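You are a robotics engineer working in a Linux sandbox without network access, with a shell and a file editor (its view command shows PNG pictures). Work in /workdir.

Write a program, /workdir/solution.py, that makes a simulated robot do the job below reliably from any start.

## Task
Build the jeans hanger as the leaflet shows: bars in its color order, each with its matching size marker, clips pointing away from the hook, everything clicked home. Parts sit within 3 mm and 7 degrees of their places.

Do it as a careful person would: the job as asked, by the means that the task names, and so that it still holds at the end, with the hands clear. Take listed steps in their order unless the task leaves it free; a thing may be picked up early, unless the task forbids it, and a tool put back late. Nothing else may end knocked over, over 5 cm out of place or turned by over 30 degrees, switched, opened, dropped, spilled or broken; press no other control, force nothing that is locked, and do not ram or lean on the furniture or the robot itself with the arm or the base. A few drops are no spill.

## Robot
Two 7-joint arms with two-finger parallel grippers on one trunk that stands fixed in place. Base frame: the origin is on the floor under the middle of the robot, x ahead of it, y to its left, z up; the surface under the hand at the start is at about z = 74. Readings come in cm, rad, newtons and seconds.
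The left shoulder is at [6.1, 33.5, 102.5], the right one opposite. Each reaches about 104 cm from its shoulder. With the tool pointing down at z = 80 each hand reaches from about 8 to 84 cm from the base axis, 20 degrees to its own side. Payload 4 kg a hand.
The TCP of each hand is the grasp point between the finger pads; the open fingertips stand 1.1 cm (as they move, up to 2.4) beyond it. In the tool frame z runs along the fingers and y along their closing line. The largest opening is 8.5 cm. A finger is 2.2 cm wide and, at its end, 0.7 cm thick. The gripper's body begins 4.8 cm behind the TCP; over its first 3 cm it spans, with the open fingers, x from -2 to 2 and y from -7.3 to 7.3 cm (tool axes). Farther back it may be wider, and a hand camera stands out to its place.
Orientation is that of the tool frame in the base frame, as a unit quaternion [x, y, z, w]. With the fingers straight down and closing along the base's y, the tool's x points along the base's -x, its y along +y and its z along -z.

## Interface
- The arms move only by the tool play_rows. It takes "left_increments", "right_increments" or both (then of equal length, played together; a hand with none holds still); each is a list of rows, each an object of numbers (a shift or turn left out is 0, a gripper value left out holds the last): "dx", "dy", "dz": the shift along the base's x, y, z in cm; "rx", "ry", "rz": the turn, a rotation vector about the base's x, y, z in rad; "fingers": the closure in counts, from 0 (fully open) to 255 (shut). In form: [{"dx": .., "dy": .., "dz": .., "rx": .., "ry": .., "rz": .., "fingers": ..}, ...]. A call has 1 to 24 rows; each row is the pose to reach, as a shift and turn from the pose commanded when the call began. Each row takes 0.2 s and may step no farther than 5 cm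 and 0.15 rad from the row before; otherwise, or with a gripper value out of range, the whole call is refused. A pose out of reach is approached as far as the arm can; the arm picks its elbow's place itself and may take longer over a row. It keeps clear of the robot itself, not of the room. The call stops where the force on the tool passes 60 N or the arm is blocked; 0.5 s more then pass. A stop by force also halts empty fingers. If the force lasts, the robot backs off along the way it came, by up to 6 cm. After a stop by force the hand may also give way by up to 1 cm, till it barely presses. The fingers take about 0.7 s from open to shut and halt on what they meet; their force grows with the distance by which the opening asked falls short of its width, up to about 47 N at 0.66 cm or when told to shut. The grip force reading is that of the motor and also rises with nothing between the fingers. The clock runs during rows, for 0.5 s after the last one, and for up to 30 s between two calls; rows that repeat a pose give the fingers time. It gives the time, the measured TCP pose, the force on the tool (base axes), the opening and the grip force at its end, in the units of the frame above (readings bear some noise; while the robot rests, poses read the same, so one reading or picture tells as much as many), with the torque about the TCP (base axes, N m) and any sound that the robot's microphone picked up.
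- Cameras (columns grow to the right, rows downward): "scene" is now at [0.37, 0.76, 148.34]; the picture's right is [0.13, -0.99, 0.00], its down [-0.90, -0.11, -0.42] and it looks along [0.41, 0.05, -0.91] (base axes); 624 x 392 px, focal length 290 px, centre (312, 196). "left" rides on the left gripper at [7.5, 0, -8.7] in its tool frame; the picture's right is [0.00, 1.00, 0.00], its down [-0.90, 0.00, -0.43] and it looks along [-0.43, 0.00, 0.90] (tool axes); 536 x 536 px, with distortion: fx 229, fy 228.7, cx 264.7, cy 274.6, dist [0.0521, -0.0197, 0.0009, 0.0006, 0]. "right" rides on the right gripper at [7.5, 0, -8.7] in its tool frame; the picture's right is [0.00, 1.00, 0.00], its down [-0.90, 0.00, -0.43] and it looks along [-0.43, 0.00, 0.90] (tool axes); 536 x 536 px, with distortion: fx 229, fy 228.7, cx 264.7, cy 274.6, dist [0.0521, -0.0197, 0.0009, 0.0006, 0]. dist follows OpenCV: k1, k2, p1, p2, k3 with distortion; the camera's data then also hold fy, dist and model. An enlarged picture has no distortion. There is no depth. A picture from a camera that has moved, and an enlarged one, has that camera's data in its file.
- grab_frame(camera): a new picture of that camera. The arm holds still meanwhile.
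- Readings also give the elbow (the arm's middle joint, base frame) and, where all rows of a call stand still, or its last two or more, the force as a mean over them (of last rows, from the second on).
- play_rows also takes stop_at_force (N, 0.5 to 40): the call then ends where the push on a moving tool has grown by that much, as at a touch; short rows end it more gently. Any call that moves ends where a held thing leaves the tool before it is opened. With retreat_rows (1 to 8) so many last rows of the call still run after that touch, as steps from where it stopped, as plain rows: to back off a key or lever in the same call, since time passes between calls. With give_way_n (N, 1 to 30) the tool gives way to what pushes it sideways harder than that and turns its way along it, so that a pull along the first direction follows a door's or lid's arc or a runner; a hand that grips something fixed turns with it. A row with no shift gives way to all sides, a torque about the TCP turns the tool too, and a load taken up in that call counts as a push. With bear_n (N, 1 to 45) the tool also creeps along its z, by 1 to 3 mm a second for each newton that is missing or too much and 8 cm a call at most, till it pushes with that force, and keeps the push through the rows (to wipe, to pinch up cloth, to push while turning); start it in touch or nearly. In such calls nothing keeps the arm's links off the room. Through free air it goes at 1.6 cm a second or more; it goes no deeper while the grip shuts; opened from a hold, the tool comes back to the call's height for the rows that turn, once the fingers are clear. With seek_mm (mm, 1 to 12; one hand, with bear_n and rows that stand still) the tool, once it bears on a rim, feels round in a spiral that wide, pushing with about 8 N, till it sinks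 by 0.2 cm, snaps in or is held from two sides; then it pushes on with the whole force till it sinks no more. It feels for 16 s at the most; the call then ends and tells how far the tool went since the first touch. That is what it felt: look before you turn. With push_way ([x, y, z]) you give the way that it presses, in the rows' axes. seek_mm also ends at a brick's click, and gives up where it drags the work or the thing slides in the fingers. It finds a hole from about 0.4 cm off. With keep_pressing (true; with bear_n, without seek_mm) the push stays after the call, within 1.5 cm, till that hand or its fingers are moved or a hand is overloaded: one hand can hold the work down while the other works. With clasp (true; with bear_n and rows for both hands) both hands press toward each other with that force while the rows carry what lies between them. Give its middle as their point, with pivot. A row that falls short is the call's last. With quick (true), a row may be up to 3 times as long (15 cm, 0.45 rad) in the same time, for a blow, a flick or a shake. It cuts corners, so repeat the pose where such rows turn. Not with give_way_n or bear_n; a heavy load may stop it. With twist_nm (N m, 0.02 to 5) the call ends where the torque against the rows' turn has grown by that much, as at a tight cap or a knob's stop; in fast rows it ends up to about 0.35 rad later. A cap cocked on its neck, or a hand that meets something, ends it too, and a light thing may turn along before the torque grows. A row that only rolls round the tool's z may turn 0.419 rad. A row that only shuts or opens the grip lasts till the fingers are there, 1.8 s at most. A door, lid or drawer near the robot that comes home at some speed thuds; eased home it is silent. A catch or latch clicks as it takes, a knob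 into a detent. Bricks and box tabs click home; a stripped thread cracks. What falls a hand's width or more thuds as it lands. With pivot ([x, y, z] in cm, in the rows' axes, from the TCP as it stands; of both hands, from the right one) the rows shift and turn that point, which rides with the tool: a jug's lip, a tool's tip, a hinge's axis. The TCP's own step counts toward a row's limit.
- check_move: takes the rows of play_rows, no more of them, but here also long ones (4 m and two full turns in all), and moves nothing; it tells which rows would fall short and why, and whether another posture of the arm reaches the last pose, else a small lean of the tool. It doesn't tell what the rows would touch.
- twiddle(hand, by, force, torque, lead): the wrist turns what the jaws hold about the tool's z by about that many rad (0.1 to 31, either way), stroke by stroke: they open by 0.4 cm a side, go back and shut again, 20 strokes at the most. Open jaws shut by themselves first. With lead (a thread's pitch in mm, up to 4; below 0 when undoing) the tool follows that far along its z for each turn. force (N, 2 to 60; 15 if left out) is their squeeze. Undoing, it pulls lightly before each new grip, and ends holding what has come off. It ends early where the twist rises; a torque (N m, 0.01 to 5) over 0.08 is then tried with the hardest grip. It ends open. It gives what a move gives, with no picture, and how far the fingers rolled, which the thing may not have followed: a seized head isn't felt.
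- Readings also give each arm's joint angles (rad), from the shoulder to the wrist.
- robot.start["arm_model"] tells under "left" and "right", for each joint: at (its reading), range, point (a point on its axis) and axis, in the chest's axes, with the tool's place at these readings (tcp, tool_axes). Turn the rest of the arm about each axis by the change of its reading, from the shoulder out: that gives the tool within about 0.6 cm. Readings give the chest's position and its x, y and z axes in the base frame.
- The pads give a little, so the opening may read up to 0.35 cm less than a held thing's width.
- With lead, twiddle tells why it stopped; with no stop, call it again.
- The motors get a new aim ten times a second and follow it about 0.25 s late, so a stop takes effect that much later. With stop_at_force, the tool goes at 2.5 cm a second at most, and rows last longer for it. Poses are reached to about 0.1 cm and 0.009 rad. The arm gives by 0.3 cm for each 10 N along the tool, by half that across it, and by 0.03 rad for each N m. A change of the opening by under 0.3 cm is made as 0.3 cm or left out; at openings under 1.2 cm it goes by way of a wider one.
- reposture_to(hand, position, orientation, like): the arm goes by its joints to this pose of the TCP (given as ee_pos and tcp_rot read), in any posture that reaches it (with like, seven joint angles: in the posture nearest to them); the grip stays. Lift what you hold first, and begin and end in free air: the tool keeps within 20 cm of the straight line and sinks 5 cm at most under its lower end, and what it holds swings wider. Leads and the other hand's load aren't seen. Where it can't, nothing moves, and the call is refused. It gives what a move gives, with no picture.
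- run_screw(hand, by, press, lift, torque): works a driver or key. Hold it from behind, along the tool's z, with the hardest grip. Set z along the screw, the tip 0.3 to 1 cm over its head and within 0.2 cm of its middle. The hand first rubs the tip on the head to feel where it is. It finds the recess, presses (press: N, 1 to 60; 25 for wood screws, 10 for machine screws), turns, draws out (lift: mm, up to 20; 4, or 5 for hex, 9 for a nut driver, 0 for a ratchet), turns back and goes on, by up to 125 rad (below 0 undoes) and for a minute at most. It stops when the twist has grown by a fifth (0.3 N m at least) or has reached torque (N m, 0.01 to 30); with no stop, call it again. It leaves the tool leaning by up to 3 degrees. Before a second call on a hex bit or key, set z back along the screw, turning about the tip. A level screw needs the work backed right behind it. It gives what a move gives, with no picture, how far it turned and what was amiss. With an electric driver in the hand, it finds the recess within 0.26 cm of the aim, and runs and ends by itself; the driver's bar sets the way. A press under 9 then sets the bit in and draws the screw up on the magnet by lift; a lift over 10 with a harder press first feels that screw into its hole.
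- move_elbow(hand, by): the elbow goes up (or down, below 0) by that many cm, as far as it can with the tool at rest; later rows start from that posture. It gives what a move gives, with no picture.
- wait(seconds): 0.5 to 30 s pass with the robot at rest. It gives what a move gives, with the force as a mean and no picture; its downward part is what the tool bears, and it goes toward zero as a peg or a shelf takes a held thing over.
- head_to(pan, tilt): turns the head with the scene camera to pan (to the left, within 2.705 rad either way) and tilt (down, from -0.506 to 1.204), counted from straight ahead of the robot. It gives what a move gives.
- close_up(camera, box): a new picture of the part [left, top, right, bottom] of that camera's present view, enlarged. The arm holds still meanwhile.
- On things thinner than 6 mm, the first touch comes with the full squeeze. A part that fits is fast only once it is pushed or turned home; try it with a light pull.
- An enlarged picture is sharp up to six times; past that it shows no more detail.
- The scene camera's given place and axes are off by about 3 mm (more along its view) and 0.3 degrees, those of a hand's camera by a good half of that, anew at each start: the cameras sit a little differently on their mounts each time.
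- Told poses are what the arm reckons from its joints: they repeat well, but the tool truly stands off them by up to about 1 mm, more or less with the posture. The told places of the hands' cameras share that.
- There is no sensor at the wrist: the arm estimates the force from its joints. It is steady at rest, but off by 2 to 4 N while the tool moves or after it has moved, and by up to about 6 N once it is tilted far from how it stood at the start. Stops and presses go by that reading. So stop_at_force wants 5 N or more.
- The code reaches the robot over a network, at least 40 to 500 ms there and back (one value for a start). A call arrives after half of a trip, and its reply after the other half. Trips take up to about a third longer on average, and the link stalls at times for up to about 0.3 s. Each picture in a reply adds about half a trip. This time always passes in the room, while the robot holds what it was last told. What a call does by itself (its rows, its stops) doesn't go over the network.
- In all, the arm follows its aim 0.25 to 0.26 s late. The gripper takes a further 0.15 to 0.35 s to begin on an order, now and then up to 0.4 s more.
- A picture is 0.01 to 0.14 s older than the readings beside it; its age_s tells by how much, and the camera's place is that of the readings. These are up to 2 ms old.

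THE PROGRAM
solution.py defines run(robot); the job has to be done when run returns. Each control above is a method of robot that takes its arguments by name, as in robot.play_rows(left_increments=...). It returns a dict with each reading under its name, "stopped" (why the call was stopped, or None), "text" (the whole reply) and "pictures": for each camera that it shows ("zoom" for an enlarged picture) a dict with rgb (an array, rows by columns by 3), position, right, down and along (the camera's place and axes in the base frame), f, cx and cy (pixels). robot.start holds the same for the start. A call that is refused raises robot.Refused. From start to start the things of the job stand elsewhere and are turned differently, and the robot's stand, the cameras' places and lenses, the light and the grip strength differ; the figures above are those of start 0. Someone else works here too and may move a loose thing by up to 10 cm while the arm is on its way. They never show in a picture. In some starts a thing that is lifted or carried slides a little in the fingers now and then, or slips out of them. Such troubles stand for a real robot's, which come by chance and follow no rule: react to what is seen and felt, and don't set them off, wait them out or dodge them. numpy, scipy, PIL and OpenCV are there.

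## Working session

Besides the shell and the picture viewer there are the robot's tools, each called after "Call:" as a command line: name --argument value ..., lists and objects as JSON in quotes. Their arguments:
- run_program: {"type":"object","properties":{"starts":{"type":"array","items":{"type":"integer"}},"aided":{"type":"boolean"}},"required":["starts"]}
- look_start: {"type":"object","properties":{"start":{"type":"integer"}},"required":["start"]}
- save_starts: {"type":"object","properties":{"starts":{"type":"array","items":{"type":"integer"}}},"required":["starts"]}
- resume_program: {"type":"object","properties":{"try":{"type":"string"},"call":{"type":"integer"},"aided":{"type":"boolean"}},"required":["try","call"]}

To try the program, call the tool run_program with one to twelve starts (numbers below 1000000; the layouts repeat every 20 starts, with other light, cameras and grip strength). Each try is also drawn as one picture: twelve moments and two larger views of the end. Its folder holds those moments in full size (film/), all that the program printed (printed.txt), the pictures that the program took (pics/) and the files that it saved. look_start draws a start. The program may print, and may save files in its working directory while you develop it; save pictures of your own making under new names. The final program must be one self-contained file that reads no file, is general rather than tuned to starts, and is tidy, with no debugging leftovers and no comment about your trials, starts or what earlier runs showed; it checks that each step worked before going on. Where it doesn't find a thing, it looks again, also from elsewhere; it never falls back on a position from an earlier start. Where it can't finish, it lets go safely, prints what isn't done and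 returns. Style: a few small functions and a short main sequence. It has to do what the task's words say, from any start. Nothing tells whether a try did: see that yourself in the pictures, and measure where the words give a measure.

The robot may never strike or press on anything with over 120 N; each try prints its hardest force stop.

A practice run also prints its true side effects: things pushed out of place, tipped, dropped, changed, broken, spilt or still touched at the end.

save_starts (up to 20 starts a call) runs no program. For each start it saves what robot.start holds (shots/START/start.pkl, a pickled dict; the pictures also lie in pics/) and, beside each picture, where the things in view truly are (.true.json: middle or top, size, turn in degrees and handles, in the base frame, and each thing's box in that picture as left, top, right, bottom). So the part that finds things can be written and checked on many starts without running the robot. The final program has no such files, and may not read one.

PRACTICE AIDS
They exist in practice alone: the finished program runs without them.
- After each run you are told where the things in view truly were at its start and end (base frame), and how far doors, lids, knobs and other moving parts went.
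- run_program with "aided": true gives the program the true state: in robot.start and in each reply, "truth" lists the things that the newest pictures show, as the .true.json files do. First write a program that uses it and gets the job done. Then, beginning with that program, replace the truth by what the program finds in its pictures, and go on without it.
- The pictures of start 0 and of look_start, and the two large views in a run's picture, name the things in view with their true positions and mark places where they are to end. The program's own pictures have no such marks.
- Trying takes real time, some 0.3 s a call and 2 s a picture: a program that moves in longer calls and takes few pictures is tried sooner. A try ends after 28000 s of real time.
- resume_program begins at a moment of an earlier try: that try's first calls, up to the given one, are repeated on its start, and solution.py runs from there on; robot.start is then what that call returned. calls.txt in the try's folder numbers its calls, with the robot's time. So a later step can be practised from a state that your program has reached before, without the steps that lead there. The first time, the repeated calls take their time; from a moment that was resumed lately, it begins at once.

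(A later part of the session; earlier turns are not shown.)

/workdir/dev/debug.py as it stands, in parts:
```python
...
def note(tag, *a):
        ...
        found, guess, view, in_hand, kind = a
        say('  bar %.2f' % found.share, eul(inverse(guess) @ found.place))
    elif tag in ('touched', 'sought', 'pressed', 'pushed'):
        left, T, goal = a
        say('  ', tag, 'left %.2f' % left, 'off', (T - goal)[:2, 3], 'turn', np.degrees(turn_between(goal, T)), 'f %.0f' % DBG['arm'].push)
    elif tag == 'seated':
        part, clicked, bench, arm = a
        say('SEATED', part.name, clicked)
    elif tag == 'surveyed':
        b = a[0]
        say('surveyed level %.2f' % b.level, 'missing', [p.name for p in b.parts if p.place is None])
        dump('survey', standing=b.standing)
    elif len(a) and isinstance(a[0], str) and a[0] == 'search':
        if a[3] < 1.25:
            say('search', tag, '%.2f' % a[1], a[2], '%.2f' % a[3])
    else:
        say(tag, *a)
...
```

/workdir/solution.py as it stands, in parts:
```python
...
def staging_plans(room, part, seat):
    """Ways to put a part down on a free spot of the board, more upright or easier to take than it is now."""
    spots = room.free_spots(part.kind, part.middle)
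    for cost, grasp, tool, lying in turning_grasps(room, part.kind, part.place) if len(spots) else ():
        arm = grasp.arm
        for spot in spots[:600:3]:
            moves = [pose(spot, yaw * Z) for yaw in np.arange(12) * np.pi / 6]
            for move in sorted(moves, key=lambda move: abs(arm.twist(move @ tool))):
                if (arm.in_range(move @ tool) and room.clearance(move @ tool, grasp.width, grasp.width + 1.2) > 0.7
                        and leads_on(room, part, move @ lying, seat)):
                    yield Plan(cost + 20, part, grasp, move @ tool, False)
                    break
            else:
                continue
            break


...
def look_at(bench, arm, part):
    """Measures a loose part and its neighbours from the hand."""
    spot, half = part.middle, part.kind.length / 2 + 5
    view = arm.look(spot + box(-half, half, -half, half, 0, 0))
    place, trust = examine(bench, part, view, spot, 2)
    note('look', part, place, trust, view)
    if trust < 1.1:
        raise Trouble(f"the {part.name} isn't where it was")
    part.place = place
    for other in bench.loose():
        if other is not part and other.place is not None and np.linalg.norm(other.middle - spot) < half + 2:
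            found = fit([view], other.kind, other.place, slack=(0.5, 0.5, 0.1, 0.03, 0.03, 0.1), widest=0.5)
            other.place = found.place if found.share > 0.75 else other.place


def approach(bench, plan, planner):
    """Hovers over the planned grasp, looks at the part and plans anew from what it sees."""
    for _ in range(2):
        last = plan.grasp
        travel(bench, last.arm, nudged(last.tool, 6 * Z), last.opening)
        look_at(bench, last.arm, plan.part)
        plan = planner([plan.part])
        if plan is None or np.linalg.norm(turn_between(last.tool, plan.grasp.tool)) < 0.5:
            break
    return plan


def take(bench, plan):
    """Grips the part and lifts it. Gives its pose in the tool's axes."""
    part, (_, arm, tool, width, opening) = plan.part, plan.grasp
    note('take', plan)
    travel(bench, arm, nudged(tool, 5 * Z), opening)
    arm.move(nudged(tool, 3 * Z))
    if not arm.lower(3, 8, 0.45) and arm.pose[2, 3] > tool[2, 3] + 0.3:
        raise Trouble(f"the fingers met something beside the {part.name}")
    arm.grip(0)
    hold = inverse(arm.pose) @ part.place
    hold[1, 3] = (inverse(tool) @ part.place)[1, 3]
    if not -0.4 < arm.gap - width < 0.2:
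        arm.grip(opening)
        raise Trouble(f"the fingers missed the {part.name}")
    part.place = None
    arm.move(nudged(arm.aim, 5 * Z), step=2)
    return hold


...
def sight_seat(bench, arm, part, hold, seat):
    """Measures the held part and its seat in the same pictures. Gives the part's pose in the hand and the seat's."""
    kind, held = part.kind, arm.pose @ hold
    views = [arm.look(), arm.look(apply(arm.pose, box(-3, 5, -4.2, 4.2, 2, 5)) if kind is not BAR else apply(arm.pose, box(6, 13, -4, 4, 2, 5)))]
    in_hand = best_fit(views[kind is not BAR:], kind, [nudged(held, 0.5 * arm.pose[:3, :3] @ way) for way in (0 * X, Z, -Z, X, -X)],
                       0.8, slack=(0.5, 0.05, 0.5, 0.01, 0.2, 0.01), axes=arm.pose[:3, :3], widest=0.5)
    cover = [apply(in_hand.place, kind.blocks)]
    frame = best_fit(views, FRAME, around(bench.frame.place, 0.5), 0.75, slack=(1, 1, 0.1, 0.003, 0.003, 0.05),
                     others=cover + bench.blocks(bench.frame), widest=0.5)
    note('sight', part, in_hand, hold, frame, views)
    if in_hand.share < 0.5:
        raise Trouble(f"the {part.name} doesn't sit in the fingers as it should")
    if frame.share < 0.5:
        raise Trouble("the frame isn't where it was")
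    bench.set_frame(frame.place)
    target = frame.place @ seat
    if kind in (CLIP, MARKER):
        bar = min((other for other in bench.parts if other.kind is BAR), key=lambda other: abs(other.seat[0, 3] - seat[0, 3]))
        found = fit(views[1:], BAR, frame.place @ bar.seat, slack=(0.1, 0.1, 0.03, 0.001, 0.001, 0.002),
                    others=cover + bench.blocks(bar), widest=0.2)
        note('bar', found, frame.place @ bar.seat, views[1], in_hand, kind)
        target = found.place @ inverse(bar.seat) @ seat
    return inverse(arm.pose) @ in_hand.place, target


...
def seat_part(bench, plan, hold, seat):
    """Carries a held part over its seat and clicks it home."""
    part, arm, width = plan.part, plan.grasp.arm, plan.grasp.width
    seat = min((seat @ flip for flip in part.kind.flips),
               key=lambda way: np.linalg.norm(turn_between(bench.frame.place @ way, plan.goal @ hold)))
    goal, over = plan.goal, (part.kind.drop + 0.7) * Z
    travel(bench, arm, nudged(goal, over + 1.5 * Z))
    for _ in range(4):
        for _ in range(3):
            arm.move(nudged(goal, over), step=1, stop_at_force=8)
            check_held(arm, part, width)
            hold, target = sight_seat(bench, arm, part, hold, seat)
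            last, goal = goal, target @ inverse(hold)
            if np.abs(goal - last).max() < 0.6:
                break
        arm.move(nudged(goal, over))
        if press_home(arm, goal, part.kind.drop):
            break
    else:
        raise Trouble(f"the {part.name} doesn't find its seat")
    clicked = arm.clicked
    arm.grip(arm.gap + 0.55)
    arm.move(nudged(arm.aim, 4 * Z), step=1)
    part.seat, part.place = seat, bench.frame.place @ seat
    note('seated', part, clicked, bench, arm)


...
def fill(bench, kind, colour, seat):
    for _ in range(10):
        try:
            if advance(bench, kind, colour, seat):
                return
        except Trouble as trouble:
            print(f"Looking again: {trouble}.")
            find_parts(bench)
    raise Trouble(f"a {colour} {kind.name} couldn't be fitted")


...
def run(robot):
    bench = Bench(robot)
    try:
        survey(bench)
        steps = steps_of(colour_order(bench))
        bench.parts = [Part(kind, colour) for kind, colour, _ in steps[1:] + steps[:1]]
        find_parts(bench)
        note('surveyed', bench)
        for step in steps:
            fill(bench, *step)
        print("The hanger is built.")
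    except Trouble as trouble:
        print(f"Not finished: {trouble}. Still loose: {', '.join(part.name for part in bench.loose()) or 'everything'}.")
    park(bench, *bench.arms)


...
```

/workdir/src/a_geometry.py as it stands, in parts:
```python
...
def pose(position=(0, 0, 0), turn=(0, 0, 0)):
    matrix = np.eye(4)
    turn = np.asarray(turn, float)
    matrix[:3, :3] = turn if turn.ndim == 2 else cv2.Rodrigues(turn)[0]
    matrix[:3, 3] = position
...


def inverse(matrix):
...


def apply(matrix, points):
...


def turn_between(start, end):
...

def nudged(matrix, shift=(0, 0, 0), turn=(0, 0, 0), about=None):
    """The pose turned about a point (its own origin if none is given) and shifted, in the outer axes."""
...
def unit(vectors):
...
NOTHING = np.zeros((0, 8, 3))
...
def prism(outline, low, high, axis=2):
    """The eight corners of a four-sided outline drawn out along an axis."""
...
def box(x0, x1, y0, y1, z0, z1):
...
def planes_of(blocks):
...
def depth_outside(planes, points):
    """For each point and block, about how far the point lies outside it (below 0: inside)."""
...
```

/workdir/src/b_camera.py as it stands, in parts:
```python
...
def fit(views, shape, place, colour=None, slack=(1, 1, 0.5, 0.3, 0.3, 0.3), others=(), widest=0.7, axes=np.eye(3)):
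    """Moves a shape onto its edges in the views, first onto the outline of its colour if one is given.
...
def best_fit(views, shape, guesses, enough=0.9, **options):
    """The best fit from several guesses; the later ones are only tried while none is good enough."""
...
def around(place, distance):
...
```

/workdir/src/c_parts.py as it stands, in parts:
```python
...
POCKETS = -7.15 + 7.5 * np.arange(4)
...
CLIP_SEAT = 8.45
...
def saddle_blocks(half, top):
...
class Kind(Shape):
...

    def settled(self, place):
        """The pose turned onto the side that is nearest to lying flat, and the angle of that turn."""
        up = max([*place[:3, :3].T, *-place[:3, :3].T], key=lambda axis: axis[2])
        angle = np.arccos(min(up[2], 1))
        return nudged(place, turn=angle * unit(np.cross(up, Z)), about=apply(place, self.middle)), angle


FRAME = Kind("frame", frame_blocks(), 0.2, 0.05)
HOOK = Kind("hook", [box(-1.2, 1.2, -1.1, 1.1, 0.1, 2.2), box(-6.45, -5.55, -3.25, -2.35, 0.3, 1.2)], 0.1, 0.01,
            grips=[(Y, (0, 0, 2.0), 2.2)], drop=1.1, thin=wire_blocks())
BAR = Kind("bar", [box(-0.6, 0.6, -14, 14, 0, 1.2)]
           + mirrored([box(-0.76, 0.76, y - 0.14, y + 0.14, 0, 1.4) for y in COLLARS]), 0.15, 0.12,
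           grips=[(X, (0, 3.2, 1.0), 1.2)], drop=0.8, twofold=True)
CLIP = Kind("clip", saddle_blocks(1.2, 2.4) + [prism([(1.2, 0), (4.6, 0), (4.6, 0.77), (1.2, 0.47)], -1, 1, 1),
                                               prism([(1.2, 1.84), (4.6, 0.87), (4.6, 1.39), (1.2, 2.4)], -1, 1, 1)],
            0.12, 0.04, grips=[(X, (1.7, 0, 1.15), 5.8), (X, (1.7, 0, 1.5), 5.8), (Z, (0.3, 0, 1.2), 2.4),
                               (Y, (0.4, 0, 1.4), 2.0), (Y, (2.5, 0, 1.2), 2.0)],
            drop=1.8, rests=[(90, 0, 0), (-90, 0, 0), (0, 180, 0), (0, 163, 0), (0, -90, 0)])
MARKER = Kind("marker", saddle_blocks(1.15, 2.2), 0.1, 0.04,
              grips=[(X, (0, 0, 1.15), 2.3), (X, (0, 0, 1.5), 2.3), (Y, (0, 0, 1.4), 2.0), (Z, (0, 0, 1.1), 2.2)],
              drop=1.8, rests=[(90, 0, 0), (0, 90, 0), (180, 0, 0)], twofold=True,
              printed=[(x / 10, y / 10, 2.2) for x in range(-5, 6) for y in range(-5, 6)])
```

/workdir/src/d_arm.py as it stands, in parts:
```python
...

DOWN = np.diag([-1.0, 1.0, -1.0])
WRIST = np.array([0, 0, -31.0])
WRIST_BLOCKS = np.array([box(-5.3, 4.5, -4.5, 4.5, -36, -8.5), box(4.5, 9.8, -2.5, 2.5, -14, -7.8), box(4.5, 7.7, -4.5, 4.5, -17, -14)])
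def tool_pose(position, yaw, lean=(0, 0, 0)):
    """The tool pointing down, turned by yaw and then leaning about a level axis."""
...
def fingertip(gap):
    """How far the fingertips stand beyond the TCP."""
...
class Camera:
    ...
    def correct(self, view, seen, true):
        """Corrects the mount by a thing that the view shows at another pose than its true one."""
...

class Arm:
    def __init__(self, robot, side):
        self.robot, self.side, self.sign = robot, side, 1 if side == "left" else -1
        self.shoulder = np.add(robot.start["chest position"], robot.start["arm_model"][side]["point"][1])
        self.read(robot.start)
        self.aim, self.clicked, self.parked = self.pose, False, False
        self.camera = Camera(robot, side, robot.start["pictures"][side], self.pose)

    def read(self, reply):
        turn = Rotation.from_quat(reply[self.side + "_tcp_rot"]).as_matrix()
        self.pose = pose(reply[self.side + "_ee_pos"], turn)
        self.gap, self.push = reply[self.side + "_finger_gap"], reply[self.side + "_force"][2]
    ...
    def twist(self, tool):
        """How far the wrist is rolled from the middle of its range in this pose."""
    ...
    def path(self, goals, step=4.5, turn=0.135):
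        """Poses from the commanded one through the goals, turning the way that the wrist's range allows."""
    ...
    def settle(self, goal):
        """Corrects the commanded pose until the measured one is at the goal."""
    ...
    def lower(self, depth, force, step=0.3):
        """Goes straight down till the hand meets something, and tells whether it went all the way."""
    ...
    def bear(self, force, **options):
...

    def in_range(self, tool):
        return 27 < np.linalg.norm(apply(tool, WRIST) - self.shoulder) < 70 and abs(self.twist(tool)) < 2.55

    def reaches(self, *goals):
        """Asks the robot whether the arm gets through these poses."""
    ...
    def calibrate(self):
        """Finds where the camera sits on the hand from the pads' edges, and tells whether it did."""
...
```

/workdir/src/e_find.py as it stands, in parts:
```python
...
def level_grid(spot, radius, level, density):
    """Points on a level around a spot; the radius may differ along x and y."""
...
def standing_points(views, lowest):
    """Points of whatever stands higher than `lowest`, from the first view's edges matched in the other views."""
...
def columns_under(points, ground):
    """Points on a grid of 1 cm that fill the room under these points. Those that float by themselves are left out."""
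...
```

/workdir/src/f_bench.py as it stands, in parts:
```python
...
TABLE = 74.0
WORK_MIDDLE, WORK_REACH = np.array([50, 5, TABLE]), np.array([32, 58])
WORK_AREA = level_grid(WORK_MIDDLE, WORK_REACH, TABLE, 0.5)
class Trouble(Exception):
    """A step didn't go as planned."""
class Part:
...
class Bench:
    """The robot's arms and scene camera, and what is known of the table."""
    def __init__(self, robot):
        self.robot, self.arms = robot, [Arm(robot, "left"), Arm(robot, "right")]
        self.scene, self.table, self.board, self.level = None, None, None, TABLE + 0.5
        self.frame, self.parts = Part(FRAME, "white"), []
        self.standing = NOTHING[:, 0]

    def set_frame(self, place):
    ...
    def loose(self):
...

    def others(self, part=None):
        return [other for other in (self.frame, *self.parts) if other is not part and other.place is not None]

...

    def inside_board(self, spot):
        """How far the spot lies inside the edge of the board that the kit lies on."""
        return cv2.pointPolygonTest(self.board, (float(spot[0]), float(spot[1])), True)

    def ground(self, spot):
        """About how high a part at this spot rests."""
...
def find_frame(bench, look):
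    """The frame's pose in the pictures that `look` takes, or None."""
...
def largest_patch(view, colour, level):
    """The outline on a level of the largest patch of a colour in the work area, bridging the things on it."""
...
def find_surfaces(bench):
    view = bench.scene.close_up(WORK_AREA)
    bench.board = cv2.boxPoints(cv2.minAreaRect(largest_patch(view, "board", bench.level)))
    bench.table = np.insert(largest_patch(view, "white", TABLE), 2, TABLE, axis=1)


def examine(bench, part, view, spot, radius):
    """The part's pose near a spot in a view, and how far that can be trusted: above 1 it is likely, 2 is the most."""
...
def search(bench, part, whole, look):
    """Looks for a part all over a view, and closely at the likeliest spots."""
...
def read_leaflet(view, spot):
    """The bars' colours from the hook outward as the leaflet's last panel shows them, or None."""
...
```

```bash
cd /workdir; python3 - <<'EOF'
p='src/c_parts.py'; s=open(p).read()
s=s.replace('0.12, 0.04, grips=[(X, (1.7','0.12, 0.08, grips=[(X, (1.7').replace('saddle_blocks(1.15, 2.2), 0.1, 0.04,','saddle_blocks(1.15, 2.2), 0.1, 0.08,')
s=s.replace('''    def settled(self, place):''','''    def can_rest(self, place):
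        return any((rest @ flip)[2, :3] @ place[2, :3] > 0.9 for rest in self.rests for flip in self.flips)

    def settled(self, place):''')
open(p,'w').write(s)

p='src/d_arm.py'; s=open(p).read()
s=s.replace('''        self.aim, self.clicked, self.parked = self.pose, False, False
''','''        self.aim, self.clicked, self.parked = self.pose, False, False
        self.part, self.hold = None, None
''')
s=s.replace('''class Arm:
''','''class Arm:
    """`aim` is the commanded pose, `part` what the hand holds and `hold` that part's pose in the tool's axes."""

''')
open(p,'w').write(s)

p='src/f_bench.py'; s=open(p).read()
s=s.replace('''    def inside_board(self, spot):
        """How far the spot lies inside the edge of the board that the kit lies on."""
        return cv2.pointPolygonTest(self.board, (float(spot[0]), float(spot[1])), True)
''','''    def inside_board(self, spots):
        """How far the spots lie inside the edge of the board that the kit lies on."""
        return -depth_outside(self.board, np.reshape(spots, (-1, 3)))[:, 0].reshape(np.shape(spots)[:-1])
''')
s=s.replace('''    bench.board = cv2.boxPoints(cv2.minAreaRect(largest_patch(view, "board", bench.level)))
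''','''    bench.board = planes_of(prism(cv2.boxPoints(cv2.minAreaRect(largest_patch(view, "board", bench.level))), 0, 200)[None])
''')
s=s.replace('''    def others(self, part=None):''','''    def in_sight(self):
        return [part for part in self.loose() if part.place is not None]

    def others(self, part=None):''')
s=s.replace("self.standing = NOTHING[:, 0]","self.standing = np.zeros((0, 3))")
open(p,'w').write(s)
EOF
cat > src/g_plan.py <<'EOF'


# ---------------------------------------------------------------- choosing grasps

LEANS = np.radians([0, -12, -24, 20, 48, 58])
BUILT_ROOM = planes_of(box(-27, 23, -16.5, 16.5, -9, 9)[None])

Job = collections.namedtuple("Job", "kind colour seat")
Grasp = collections.namedtuple("Grasp", "cost arm tool width opening")
Plan = collections.namedtuple("Plan", "cost part grasp goal seats")


@functools.lru_cache
def hand_shape(*gaps):
    blocks = np.concatenate([WRIST_BLOCKS, *map(hand_blocks, gaps)])
    return planes_of(blocks), blocks.reshape(-1, 3)


class Room:
    """What a hand has to keep clear of while it handles a part: things that stand, and the other, low parts."""

    def __init__(self, bench, part=None):
        self.bench = bench
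        self.low = np.vstack([np.zeros((0, 3))] + [apply(other.place, other.kind.cloud) for other in bench.others(part)])
        self.taken = cKDTree(np.vstack([self.low, bench.standing])[:, :2])

    def clearance(self, tool, *gaps, low=True):
        """How far the hand at these openings stays from the things around, counted up to 1 cm; 0 on the ground."""
        (planes, corners), least = hand_shape(*gaps), 1
        tips = apply(tool, corners)
        tips = tips[tips[:, 2] < self.bench.level + 0.25]
        if len(tips) and np.any((tips[:, 2] < TABLE + 0.3) | (self.bench.inside_board(tips) > -0.8)):
            return 0
        for points, margin in ((self.bench.standing, 0.5), (self.low, 0))[:1 + low]:
            local = apply(inverse(tool), points)
            local = local[np.all((local > corners.min(0) - 1.5) & (local < corners.max(0) + 1.5), 1)]
            least = min(least, depth_outside(planes, local).min() - margin) if len(local) else least
        return least

    def space_at(self, spots):
        """How far the spots lie from other things, from the finished hanger and from the board's edge."""
        from_hanger = depth_outside(BUILT_ROOM, apply(inverse(self.bench.frame.place), spots))[:, 0] + 1
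        return np.min([self.taken.query(spots[:, :2])[0], from_hanger, self.bench.inside_board(spots)], 0)

    def free_spots(self, kind, near):
        """Spots on the board that may have room for such a part: the near and roomy ones first."""
        spots = level_grid(WORK_MIDDLE, WORK_REACH, self.bench.level, 0.6).reshape(-1, 3)
        space = self.space_at(spots)
        order = np.argsort(np.linalg.norm(spots - near, axis=1) - 12 * np.minimum(space, kind.length / 2 + 3))
        return spots[order[space[order] > 2.2]]


def bite(kind, hold, width):
    """How far both pads reach over the faces of a part with this pose in the hand."""
    x, y, z = apply(hold, kind.cloud).T
    under_pads = ((side * y > width / 2 - 0.2) & (np.abs(x) < 1.2) for side in (1, -1))
    return fingertip(width) - max(z[under].min(initial=9) for under in under_pads)


def grasp_along(room, arm, kind, place, grip, closing, approach):
    """The deepest and roomiest grasp with this closing line and approach, or None."""
    spot, axes, found = apply(place, grip.spot), np.column_stack([np.cross(closing, approach), closing, approach]), []
    for depth in (0.55, 0.35, 0.15, -0.1, -0.4):
        tool = pose(spot + (depth - fingertip(grip.width)) * approach, axes)
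        if not arm.in_range(tool) or bite(kind, inverse(tool) @ place, grip.width) < 0.35:
            break
        for play in (1.2, 0.6):
            clear = room.clearance(tool, grip.width, grip.width + play)
            cost = 3 * max(0.8 - clear, 0) + (1.2 - play) + 3 * (0.55 - depth) + arm.effort(tool)
            found += [Grasp(cost, arm, tool, grip.width, grip.width + play)] if clear > 0.1 else []
            if clear > 0.8:
                return min(found, key=lambda grasp: grasp.cost)
    return min(found, key=lambda grasp: grasp.cost, default=None)


def seating_plans(room, part, place, seat):
    """Ways to take a part that is about upright straight to its seat."""
    kind, grip = part.kind, part.kind.grips[0]
    for arm, flip, side in itertools.product(room.bench.arms, kind.flips, (1, -1)[:3 - len(kind.flips)]):
        taken = place @ flip
        closing = side * taken[:3, :3] @ grip.across
        grasp = place[2, 2] > 0.86 and grasp_along(room, arm, kind, taken, grip, closing, -taken[:3, 2])
        for seat_flip in kind.flips if grasp else ():
            tool = room.bench.frame.place @ seat @ seat_flip @ inverse(taken) @ grasp.tool
            if arm.in_range(tool) and room.clearance(tool, grip.width, low=False) > 0.5:
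                yield Plan(grasp.cost + 0.2 * abs(arm.twist(tool)), part, grasp, tool, True)


def turning_grasps(room, kind, place):
    """Grasps of a part, each with the tool's and the part's pose when it is put down at the origin, by their cost."""
    options = []
    for arm, grip, side, lean in itertools.product(room.bench.arms, kind.grips, (1, -1), LEANS):
        closing = side * place[:3, :3] @ grip.across
        approach = apply(pose(turn=lean * closing), unit(closing * closing[2] - Z))
        grasp = abs(closing[2]) < 0.5 and grasp_along(room, arm, kind, place, grip, closing, approach)
        for last_lean in LEANS if grasp else ():
            tool = pose(turn=DOWN) @ pose(turn=last_lean * Y)
            held = tool @ inverse(grasp.tool) @ place
            (lying, tipping), heights = kind.settled(held), apply(held, kind.corners)[:, 2]
            fall = max(0, heights.min() + 0.3 - apply(tool, hand_shape(grip.width)[1])[:, 2].min())
            if tipping < 0.44 and fall < 0.5 and kind.can_rest(lying):
                risk = 4 * tipping + 4 * fall + abs(lean) + 0.3 * abs(last_lean) + 0.5 * np.ptp(heights)
                shift = -apply(held, kind.middle) * (1, 1, 0) + (0.05 + fall - heights.min()) * Z
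                options.append((grasp.cost + risk - 10 * lying[2, 2], grasp, nudged(tool, shift), kind.lying(lying, (0, 0), 0)))
    return sorted(options, key=lambda option: option[0])


def leads_on(room, part, place, seat):
    """Whether the part could be seated with ease from this pose, or at least be turned more upright."""
    if place[2, 2] > 0.86:
        return any(plan.cost < 2.2 for plan in seating_plans(room, part, place, seat))
    return any(lying[2, 2] > place[2, 2] + 0.5 for *_, lying in turning_grasps(room, part.kind, place))


def put_downs(room, part, grasp, tool, lying, seat):
    """The tool's poses for putting a part down with this grasp where it has room and can be got on with."""
    for spot in room.free_spots(part.kind, part.middle)[:600:3]:
        moves = [pose(spot, yaw * Z) @ room.bench.frame.place * (1, 1, 1, 0) for yaw in np.arange(12) * np.pi / 6]
        for move in sorted((pose(spot, move[:3, :3]) for move in moves), key=lambda move: abs(grasp.arm.twist(move @ tool))):
            if (grasp.arm.in_range(move @ tool) and room.space_at(apply(move @ lying, part.kind.cloud)).min() > 0.9
                    and room.clearance(move @ tool, grasp.width, grasp.width + 1.2) > 0.7
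                    and leads_on(room, part, move @ lying, seat)):
                yield move @ tool


def staging_plans(room, part, seat):
    """Ways to put a part down on a free spot of the board, more upright or easier to take than it is now."""
    for cost, grasp, tool, lying in turning_grasps(room, part.kind, part.place):
        for goal in itertools.islice(put_downs(room, part, grasp, tool, lying, seat), 1):
            yield Plan(cost, part, grasp, goal, False)


def ease(room, part):
    return min((option[0] for option in turning_grasps(room, part.kind, part.place)), default=np.inf)


def plans_for(bench, parts, seat, direct):
    """Ways to bring one of these parts to the seat (if `direct`) or else a step nearer to it, the best first."""
    rooms = [(Room(bench, part), part) for part in parts]
    straight = [plan for room, part in rooms if direct for plan in seating_plans(room, part, part.place, seat)]
    yield from sorted(straight, key=lambda plan: plan.cost)
    for room, part in sorted(rooms, key=lambda pair: ease(*pair)):
        yield from itertools.islice(staging_plans(room, part, seat), 6)


def matching(bench, job):
    return [part for part in bench.in_sight() if (part.kind, part.colour) == (job.kind, job.colour)]


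def in_the_way(bench, job):
    """The loose parts that lie where this job's part, or the fingers that seat it, have to go."""
    margin = 0.5 + 1.9 * np.abs(job.kind.grips[0].across)
    low, high = job.kind.cloud.min(0) - margin, job.kind.cloud.max(0) + margin
    clouds = {part: apply(inverse(bench.frame.place @ job.seat) @ part.place, part.kind.cloud) for part in bench.in_sight()}
    return [part for part, points in clouds.items() if np.any(np.all((points > low) & (points < high), 1))]


def choices(bench, jobs):
    """What could be moved next, as (parts, seat, whether they may go straight there), the most useful first.

    Clips go on from the hook outward, which leaves room for the fingers; other parts may overtake each other."""
    for job in jobs[:1 if jobs[0].kind is CLIP else None]:
        wanted, blockers = matching(bench, job), in_the_way(bench, job)
        yield blockers or wanted, job.seat, len(blockers) < 2 and all(part in wanted for part in blockers)
    wanted = matching(bench, jobs[0])
    yield [other for other in bench.in_sight() if other not in wanted and any(
        np.linalg.norm(other.middle - part.middle) < 7 for part in wanted)], jobs[0].seat, False
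EOF
python3 - <<'EOF'
p='/workdir/src/g_plan.py'; s=open(p).read()
s=s.replace('''        moves = [pose(spot, yaw * Z) @ room.bench.frame.place * (1, 1, 1, 0) for yaw in np.arange(12) * np.pi / 6]
        for move in sorted((pose(spot, move[:3, :3]) for move in moves), key=lambda move: abs(grasp.arm.twist(move @ tool))):
''','''        moves = [pose(spot, yaw * Z) for yaw in np.arange(12) * np.pi / 6]
        for move in sorted(moves, key=lambda move: abs(grasp.arm.twist(move @ tool))):
''')
open(p,'w').write(s)
p='/workdir/src/d_arm.py'; s=open(p).read()
s=s.replace('''    def in_range(self, tool):
        return 27 < np.linalg.norm(apply(tool, WRIST) - self.shoulder) < 70 and abs(self.twist(tool)) < 2.55
''','''    def span(self, tool):
        return np.linalg.norm(apply(tool, WRIST) - self.shoulder)

    def in_range(self, tool):
        return 27 < self.span(tool) < 70 and abs(self.twist(tool)) < 2.55

    def effort(self, tool):
        """A small cost for a rolled wrist, for reaching across the body and for changing arms."""
        return 0.1 * abs(self.twist(tool)) + 0.02 * max(0, -self.sign * tool[1, 3]) + 0.3 * self.parked
''')
open(p,'w').write(s)
EOF
cat > src/h_move.py <<'EOF'


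# ---------------------------------------------------------------- getting about, and looking round

def raised(tool, height):
    return nudged(tool, max(0, height - tool[2, 3]) * Z)


def routes(bench, start, goal):
    """Ways between two poses, the low and direct ones first: each goes up, across and down."""
    for height in bench.level + np.array([7, 14, 24]):
        first, last = raised(start, height), raised(goal, height)
        middle = np.array([WORK_MIDDLE[0] - 5, (first[1, 3] + last[1, 3]) / 2, max(first[2, 3], last[2, 3])])
        for via in ([], [pose(first[:3, 3], last[:3, :3])], [pose(last[:3, 3], first[:3, :3])],
                    [pose(middle, first[:3, :3]), pose(middle, last[:3, :3])]):
            yield [first, *via, last, goal]


def steer(bench, arm, goal, gap=None):
    """Moves a hand and what it holds over the parts and round whatever stands."""
    room, standing, gaps = Room(bench), cKDTree(bench.standing), {round(arm.gap, 1), round(gap or arm.gap, 1)}

    def margin(tool):
        load = standing.query(apply(tool @ arm.hold, arm.part.kind.cloud))[0].min() - 1 if arm.part else 1
        return min(arm.span(tool) - 25, 72 - arm.span(tool), room.clearance(tool, *gaps, low=False), load)

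    def merit(route):
        return min(map(margin, arm.path(route, 2, 0.1)))

    needed = min(margin(arm.aim), margin(goal)) - 0.1
    route = next((route for route in routes(bench, arm.aim, goal) if merit(route) >= needed), None)
    arm.parked = False
    if not arm.move(*(route or max(routes(bench, arm.aim, goal), key=merit)), gap=gap, step=3.5):
        check_held(arm)
        raise Trouble(f"the {arm.side} arm was stopped on its way")


def check_held(arm):
    if arm.part and arm.gap < min(grip.width for grip in arm.part.kind.grips) - 0.5:
        raise Trouble(f"the {arm.part.name} slipped out of the fingers")


def park(bench, but=None):
    """Takes the arms out of the way and out of the scene camera's view."""
    for arm in bench.arms[::-1]:
        if arm is not but and not arm.parked:
            steer(bench, arm, tool_pose((22, arm.sign * 66, TABLE + 26), arm.sign * 0.75 * np.pi))
            arm.parked = True


def travel(bench, arm, goal, gap=None):
    park(bench, but=arm)
    steer(bench, arm, goal, gap)


def lookouts(bench):
    """Gives the scene camera's way of taking pictures, and then a hand camera's from one place after another."""
    park(bench)
    yield bench.scene.close_up
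    for arm, (x, y, lean) in itertools.product(bench.arms[::-1], ((48, 8, 0.7), (34, 8, 0), (34, 42, 0), (50, 35, 0.7))):
        travel(bench, arm, tool_pose((x, arm.sign * y, TABLE + 26), np.pi, -lean * Y), WIDE_OPEN)
        yield arm.look


def first_found(bench, name, finder):
    """What the finder makes of the first lookout from which it sees anything."""
    for look in lookouts(bench):
        found = finder(look)
        if found is not None:
            return found
    raise Trouble(f"the {name} can't be made out")


def find_parts(bench):
    """Finds the frame and all loose parts afresh."""
    bench.set_frame(first_found(bench, "frame", functools.partial(find_frame, bench)))
    for part in bench.loose():
        part.place = None
    for look in lookouts(bench):
        whole = look(WORK_AREA)
        for part in bench.loose():
            if part.place is None:
                search(bench, part, whole, look)
        if bench.in_sight() == bench.loose():
            return


def look_round(bench, arm):
    """Looks over this arm's side of the table, calibrates its camera and measures the frame with it.

    Gives the points of whatever stands there, and the frame's pose or None."""
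    (x, y, _), yaw, views = bench.frame.middle, arm.sign * np.pi / 2, []
    outlook = tool_pose((x + 5, y + 24 * arm.sign - 10, TABLE + 32), yaw, -0.4 * Y)
    for shift in ((0, 0, 0), (0, -5 * arm.sign, 0), (-4.5, 0, -2)):
        travel(bench, arm, nudged(outlook, shift), WIDE_OPEN)
        views.append(arm.look())
    for shift in (-9, -5, -13):
        travel(bench, arm, tool_pose((x, y + shift * arm.sign, bench.level + 13), yaw), 6)
        if arm.calibrate():
            break
    travel(bench, arm, tool_pose((x, y - 2, bench.level + 15), yaw), WIDE_OPEN)
    frame = find_frame(bench, arm.look)
    return standing_points(views, TABLE + 4.5), frame


def survey(bench):
    """Learns the table: the frame, the board, whatever stands around, and where the cameras truly sit."""
    park(bench)
    bench.robot.head_to(pan=0, tilt=0.89)
    bench.scene = Camera(bench.robot, "scene", bench.robot.grab_frame(camera="scene")["pictures"]["scene"])
    bench.set_frame(first_found(bench, "frame", functools.partial(find_frame, bench)))
    find_surfaces(bench)
    points, frames = zip(*(look_round(bench, arm) for arm in bench.arms))
    frames = [place for place in frames if place is not None]
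    if not frames:
        raise Trouble("the hands' cameras don't see the frame")
    bench.standing, bench.level = columns_under(np.vstack(points), TABLE), np.mean([place[2, 3] for place in frames])
    bench.set_frame(frames[-1])
    park(bench)
    seen = find_frame(bench, bench.scene.close_up)
    if seen is not None and np.linalg.norm((seen - bench.frame.place)[:3, 3]) < 2:
        bench.scene.correct(bench.scene.whole, seen, bench.frame.place)
        find_surfaces(bench)


def colour_order(bench):
    """Reads the bars' order off the leaflet that stands behind the frame."""
    offset = bench.standing - bench.frame.middle
    sheet = bench.standing[(offset[:, 0] > 0) & (np.abs(offset[:, 1]) < 26) & (offset[:, 2] < 14)]
    if not len(sheet):
        raise Trouble("no leaflet stands behind the frame")
    spot = np.array([np.percentile(sheet[:, 0], 15), np.median(sheet[:, 1]), TABLE + 9])
    return first_found(bench, "leaflet", lambda look: read_leaflet(look(spot + box(0, 0, -24, 24, -10, 10)), spot))
EOF
cat > src/i_build.py <<'EOF'


# ---------------------------------------------------------------- taking parts and putting them down

def best_plan(bench, parts, seat, direct):
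    """The best of the plans for these parts that the robot can reach, or None."""
    for plan in plans_for(bench, parts, seat, direct):
        park(bench, but=plan.grasp.arm)
        if plan.grasp.arm.reaches(*(nudged(tool, up * Z) for tool in (plan.grasp.tool, plan.goal) for up in (6, 0, 6))):
            return plan
    return None


def look_at(bench, arm, part):
    """Measures a loose part and its neighbours from the hand."""
    spot, half = part.middle, part.kind.length / 2 + 5
    view = arm.look(spot + box(-half, half, -half, half, 0, 0))
    place, trust = examine(bench, part, view, spot, 2)
    note('look', part, place, trust, view)
    if trust < 1.1:
        raise Trouble(f"the {part.name} isn't where it was")
    part.place = place
    for other in bench.in_sight():
        if other is not part and np.linalg.norm(other.middle - spot) < half + 2:
            found = fit([view], other.kind, other.place, slack=(0.5, 0.5, 0.1, 0.03, 0.03, 0.1), widest=0.5)
            other.place = found.place if found.share > 0.75 else other.place


def approach(bench, plan, seat, direct):
    """Hovers over the planned grasp, looks at the part and plans anew from what it sees."""
    for _ in range(2):
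        last = plan.grasp
        travel(bench, last.arm, nudged(last.tool, 6 * Z), last.opening)
        look_at(bench, last.arm, plan.part)
        plan = best_plan(bench, [plan.part], seat, direct)
        if plan is None or np.linalg.norm(turn_between(last.tool, plan.grasp.tool)) < 0.5:
            break
    return plan


def take(bench, part, grasp):
    """Grips the part and lifts it."""
    arm = grasp.arm
    travel(bench, arm, nudged(grasp.tool, 5 * Z), grasp.opening)
    arm.move(nudged(grasp.tool, 3 * Z))
    if not arm.lower(3, 8, 0.45) and arm.pose[2, 3] > grasp.tool[2, 3] + 0.3:
        raise Trouble(f"the fingers met something beside the {part.name}")
    arm.grip(0)
    if not -0.4 < arm.gap - grasp.width < 0.2:
        arm.grip(grasp.opening)
        raise Trouble(f"the fingers missed the {part.name}")
    arm.part, arm.hold = part, inverse(arm.pose) @ part.place
    arm.hold[1, 3] = (inverse(grasp.tool) @ part.place)[1, 3]
    part.place = None
    arm.move(nudged(arm.aim, 5 * Z), step=2)


def put_down(bench, arm, goal):
    """Lowers the held part onto the ground, with the tool at the goal if it gets there, and lets go."""
    part, kind = arm.part, arm.part.kind
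    check_held(arm)
    try:
        travel(bench, arm, nudged(goal, 5 * Z))
        arm.move(nudged(goal, 2.4 * Z))
    finally:
        if not arm.lower(arm.aim[2, 3] - goal[2, 3], 6):
            arm.move(nudged(arm.aim, 0.1 * Z))
        resting = kind.settled(arm.pose @ arm.hold)[0]
        part.place, arm.part = kind.lying(resting, apply(resting, kind.middle), bench.level), None
        arm.grip(min(arm.gap + 1.2, WIDE_OPEN))
        arm.move(nudged(arm.aim, 5 * Z), step=1.5)


# ---------------------------------------------------------------- seating parts

def sight_held(arm, views):
    """Measures how the part sits in the fingers, where it may have slid or turned."""
    axes, held = arm.pose[:3, :3], arm.pose @ arm.hold
    guesses = [nudged(held, 0.5 * axes @ way, turn * axes[:, 1], apply(arm.pose, 2 * Z))
               for turn in (0, 0.15, -0.15) for way in (0 * X, X, -X, Z, -Z)]
    found = best_fit(views, arm.part.kind, guesses, 0.93, slack=(0.5, 0.05, 0.5, 0.01, 0.2, 0.01), axes=axes, widest=0.5)
    note('held', arm, found, views)
    if found.share < 0.65:
        raise Trouble(f"the {arm.part.name} doesn't sit in the fingers as it should")
    arm.hold = inverse(arm.pose) @ found.place


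def sight_seat(bench, arm, seat):
    """Measures the held part and its seat in the same pictures, and gives the tool's pose that seats the part."""
    kind = arm.part.kind
    views = [arm.look(), arm.look(apply(arm.pose, box(6, 13, -4, 4, 2, 5) if kind is BAR else box(-3, 5, -4.2, 4.2, 2, 5)))]
    sight_held(arm, views if kind is BAR else views[1:])
    cover = [apply(arm.pose @ arm.hold, kind.blocks)]
    frame = best_fit(views, FRAME, around(bench.frame.place, 0.5), 0.8, slack=(1, 1, 0.1, 0.003, 0.003, 0.05),
                     others=cover + bench.blocks(bench.frame), widest=0.5)
    note('sight', arm, frame, views)
    if frame.share < 0.65:
        raise Trouble("the frame isn't where it was")
    bench.set_frame(frame.place)
    base = frame.place
    for bar in bench.parts:
        if kind is not BAR and bar.kind is BAR and bar.seat is not None and bar.seat[0, 3] == seat[0, 3]:
            found = fit(views[1:], BAR, base @ bar.seat, slack=(0.1, 0.1, 0.03, 0.001, 0.001, 0.002),
                        others=cover + bench.blocks(bar), widest=0.2)
            note('bar', found, base @ bar.seat)
            base = found.place @ inverse(bar.seat)
    return max((base @ seat @ flip @ inverse(arm.hold) for flip in kind.flips), key=lambda tool: tool[:3, 0] @ arm.pose[:3, 0])


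def line_up(bench, arm, goal, seat):
    """Brings the held part just over its seat by sight, and gives the tool's pose that seats it."""
    over = (arm.part.kind.drop + 0.7) * Z
    for _ in range(3):
        clear = arm.move(nudged(goal, over), step=1, stop_at_force=10)
        check_held(arm)
        if not clear:
            raise Trouble(f"something is in the way of the {arm.part.name}")
        last, goal = goal, sight_seat(bench, arm, seat)
        if np.abs(goal - last).max() < 0.6:
            break
    arm.move(nudged(goal, over))
    return goal


def insert(arm, goal):
    """Lowers the held part into its seat, feeling for it if it stands on the rim. Tells whether it went in."""
    drop = arm.part.kind.drop

    def is_in():
        note('height', arm, goal)
        return arm.clicked or arm.pose[2, 3] - goal[2, 3] < drop - 0.55

    arm.settle(nudged(goal, (drop + 0.25) * Z))
    arm.clicked = False
    arm.lower(drop + 0.4, 6, 0.2)
    for feel in ({}, {"seek_mm": 2.5}):
        if not is_in():
            arm.bear(10, **feel)
    if is_in() and not arm.clicked:
        arm.move(pose(arm.pose[:3, 3], goal[:3, :3]))
        arm.bear(28)
    return is_in()


def press_home(arm, kind, place):
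    """Presses on a part with the shut fingertips, harder and harder till it clicks."""
    top = apply(place, (0, kind.grips[0].spot[1], kind.corners[:, 2].max()))
    arm.move(pose(top + (fingertip(0) + 1.2) * Z, arm.aim[:3, :3]))
    arm.grip(0)
    arm.lower(2.2, 6, 0.2)
    for _ in range(20):
        if arm.clicked or arm.push > 50:
            break
        arm.move(nudged(arm.aim, -0.2 * Z))
        note('pushing', arm)
    arm.move(nudged(arm.pose, 3 * Z), step=1)


def seat_part(bench, arm, goal, seat):
    """Carries the held part over its seat and clicks it home."""
    part = arm.part
    travel(bench, arm, nudged(goal, (part.kind.drop + 2.2) * Z))
    for _ in range(4):
        goal = line_up(bench, arm, goal, seat)
        if insert(arm, goal):
            break
    else:
        raise Trouble(f"the {part.name} doesn't find its seat")
    check_held(arm)
    part.place, arm.part = arm.pose @ arm.hold, None
    arm.grip(arm.gap + 0.55)
    arm.move(nudged(arm.aim, 4 * Z), step=1)
    if not arm.clicked:
        press_home(arm, part.kind, part.place)
    note('seated', part, arm)
    if not arm.clicked:
        raise Trouble(f"the {part.name} doesn't click")
    part.seat, part.place = seat, bench.frame.place @ seat


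# ---------------------------------------------------------------- the job

def carry_out(bench, plan, seat):
    """Takes the plan's part to its goal. If that fails, the part goes back to where it lay."""
    arm = plan.grasp.arm
    note('take', plan)
    take(bench, plan.part, plan.grasp)
    try:
        check_held(arm)
        if plan.seats:
            seat_part(bench, arm, plan.goal, seat)
        else:
            put_down(bench, arm, plan.goal)
    finally:
        try:
            if arm.part:
                put_down(bench, arm, plan.grasp.tool)
        finally:
            arm.part = None


def advance(bench, jobs):
    """Moves one part for these jobs: to its seat if it can, or else to a better place."""
    for parts, seat, direct in choices(bench, jobs):
        plan = best_plan(bench, parts, seat, direct)
        if plan:
            plan = approach(bench, plan, seat, direct)
            return plan and carry_out(bench, plan, seat)
    raise Trouble(f"no {jobs[0].colour} {jobs[0].kind.name} can be taken")


def complete(bench, step):
    """Does the jobs of one of the leaflet's steps. After any trouble it looks at the whole table again."""
    lost = False
    for _ in range(6 + 5 * len(step)):
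        jobs = [job for job in step if all(part.seat is not job.seat for part in bench.parts)]
        if not jobs:
            return
        try:
            if lost:
                find_parts(bench)
            lost = False
            advance(bench, jobs)
        except (Trouble, bench.robot.Refused) as trouble:
            print(f"Looking again: {trouble}.")
            lost = True
    raise Trouble(f"a {step[0].kind.name} couldn't be fitted")


def steps_of(order):
    """The leaflet's steps, each a list of the parts to fit with their seats in the frame's axes."""
    return [[Job(HOOK, "black", pose((-15.25, 0, 0.4)))],
            [Job(BAR, colour, pose((x, 0, 0.8))) for x, colour in zip(POCKETS, order)],
            [Job(CLIP, "black", pose((x, -CLIP_SEAT, 0.4))) for x in POCKETS],
            [Job(CLIP, "black", pose((x, CLIP_SEAT, 0.4))) for x in POCKETS],
            [Job(MARKER, colour, pose((x, 0, 0.4))) for x, colour in zip(POCKETS, order)]]


def run(robot):
    bench = Bench(robot)
    try:
        survey(bench)
        steps = steps_of(colour_order(bench))
        bench.parts = [Part(job.kind, job.colour) for step in steps[::-1] for job in step]
        find_parts(bench)
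        note('surveyed', bench)
        for step in steps:
            complete(bench, step)
        print("The hanger is built.")
    except (Trouble, robot.Refused) as trouble:
        print(f"Not finished: {trouble}. Not fitted: {', '.join(part.name for part in bench.loose()) or 'any part'}.")
    park(bench)
EOF
sed -i 's/^DOWN = np.diag/WIDE_OPEN = 8.5\nDOWN = np.diag/' src/d_arm.py
grep -n "steps\[::-1\]" src/i_build.py
```

```text
244:        bench.parts = [Part(job.kind, job.colour) for step in steps[::-1] for job in step]
```

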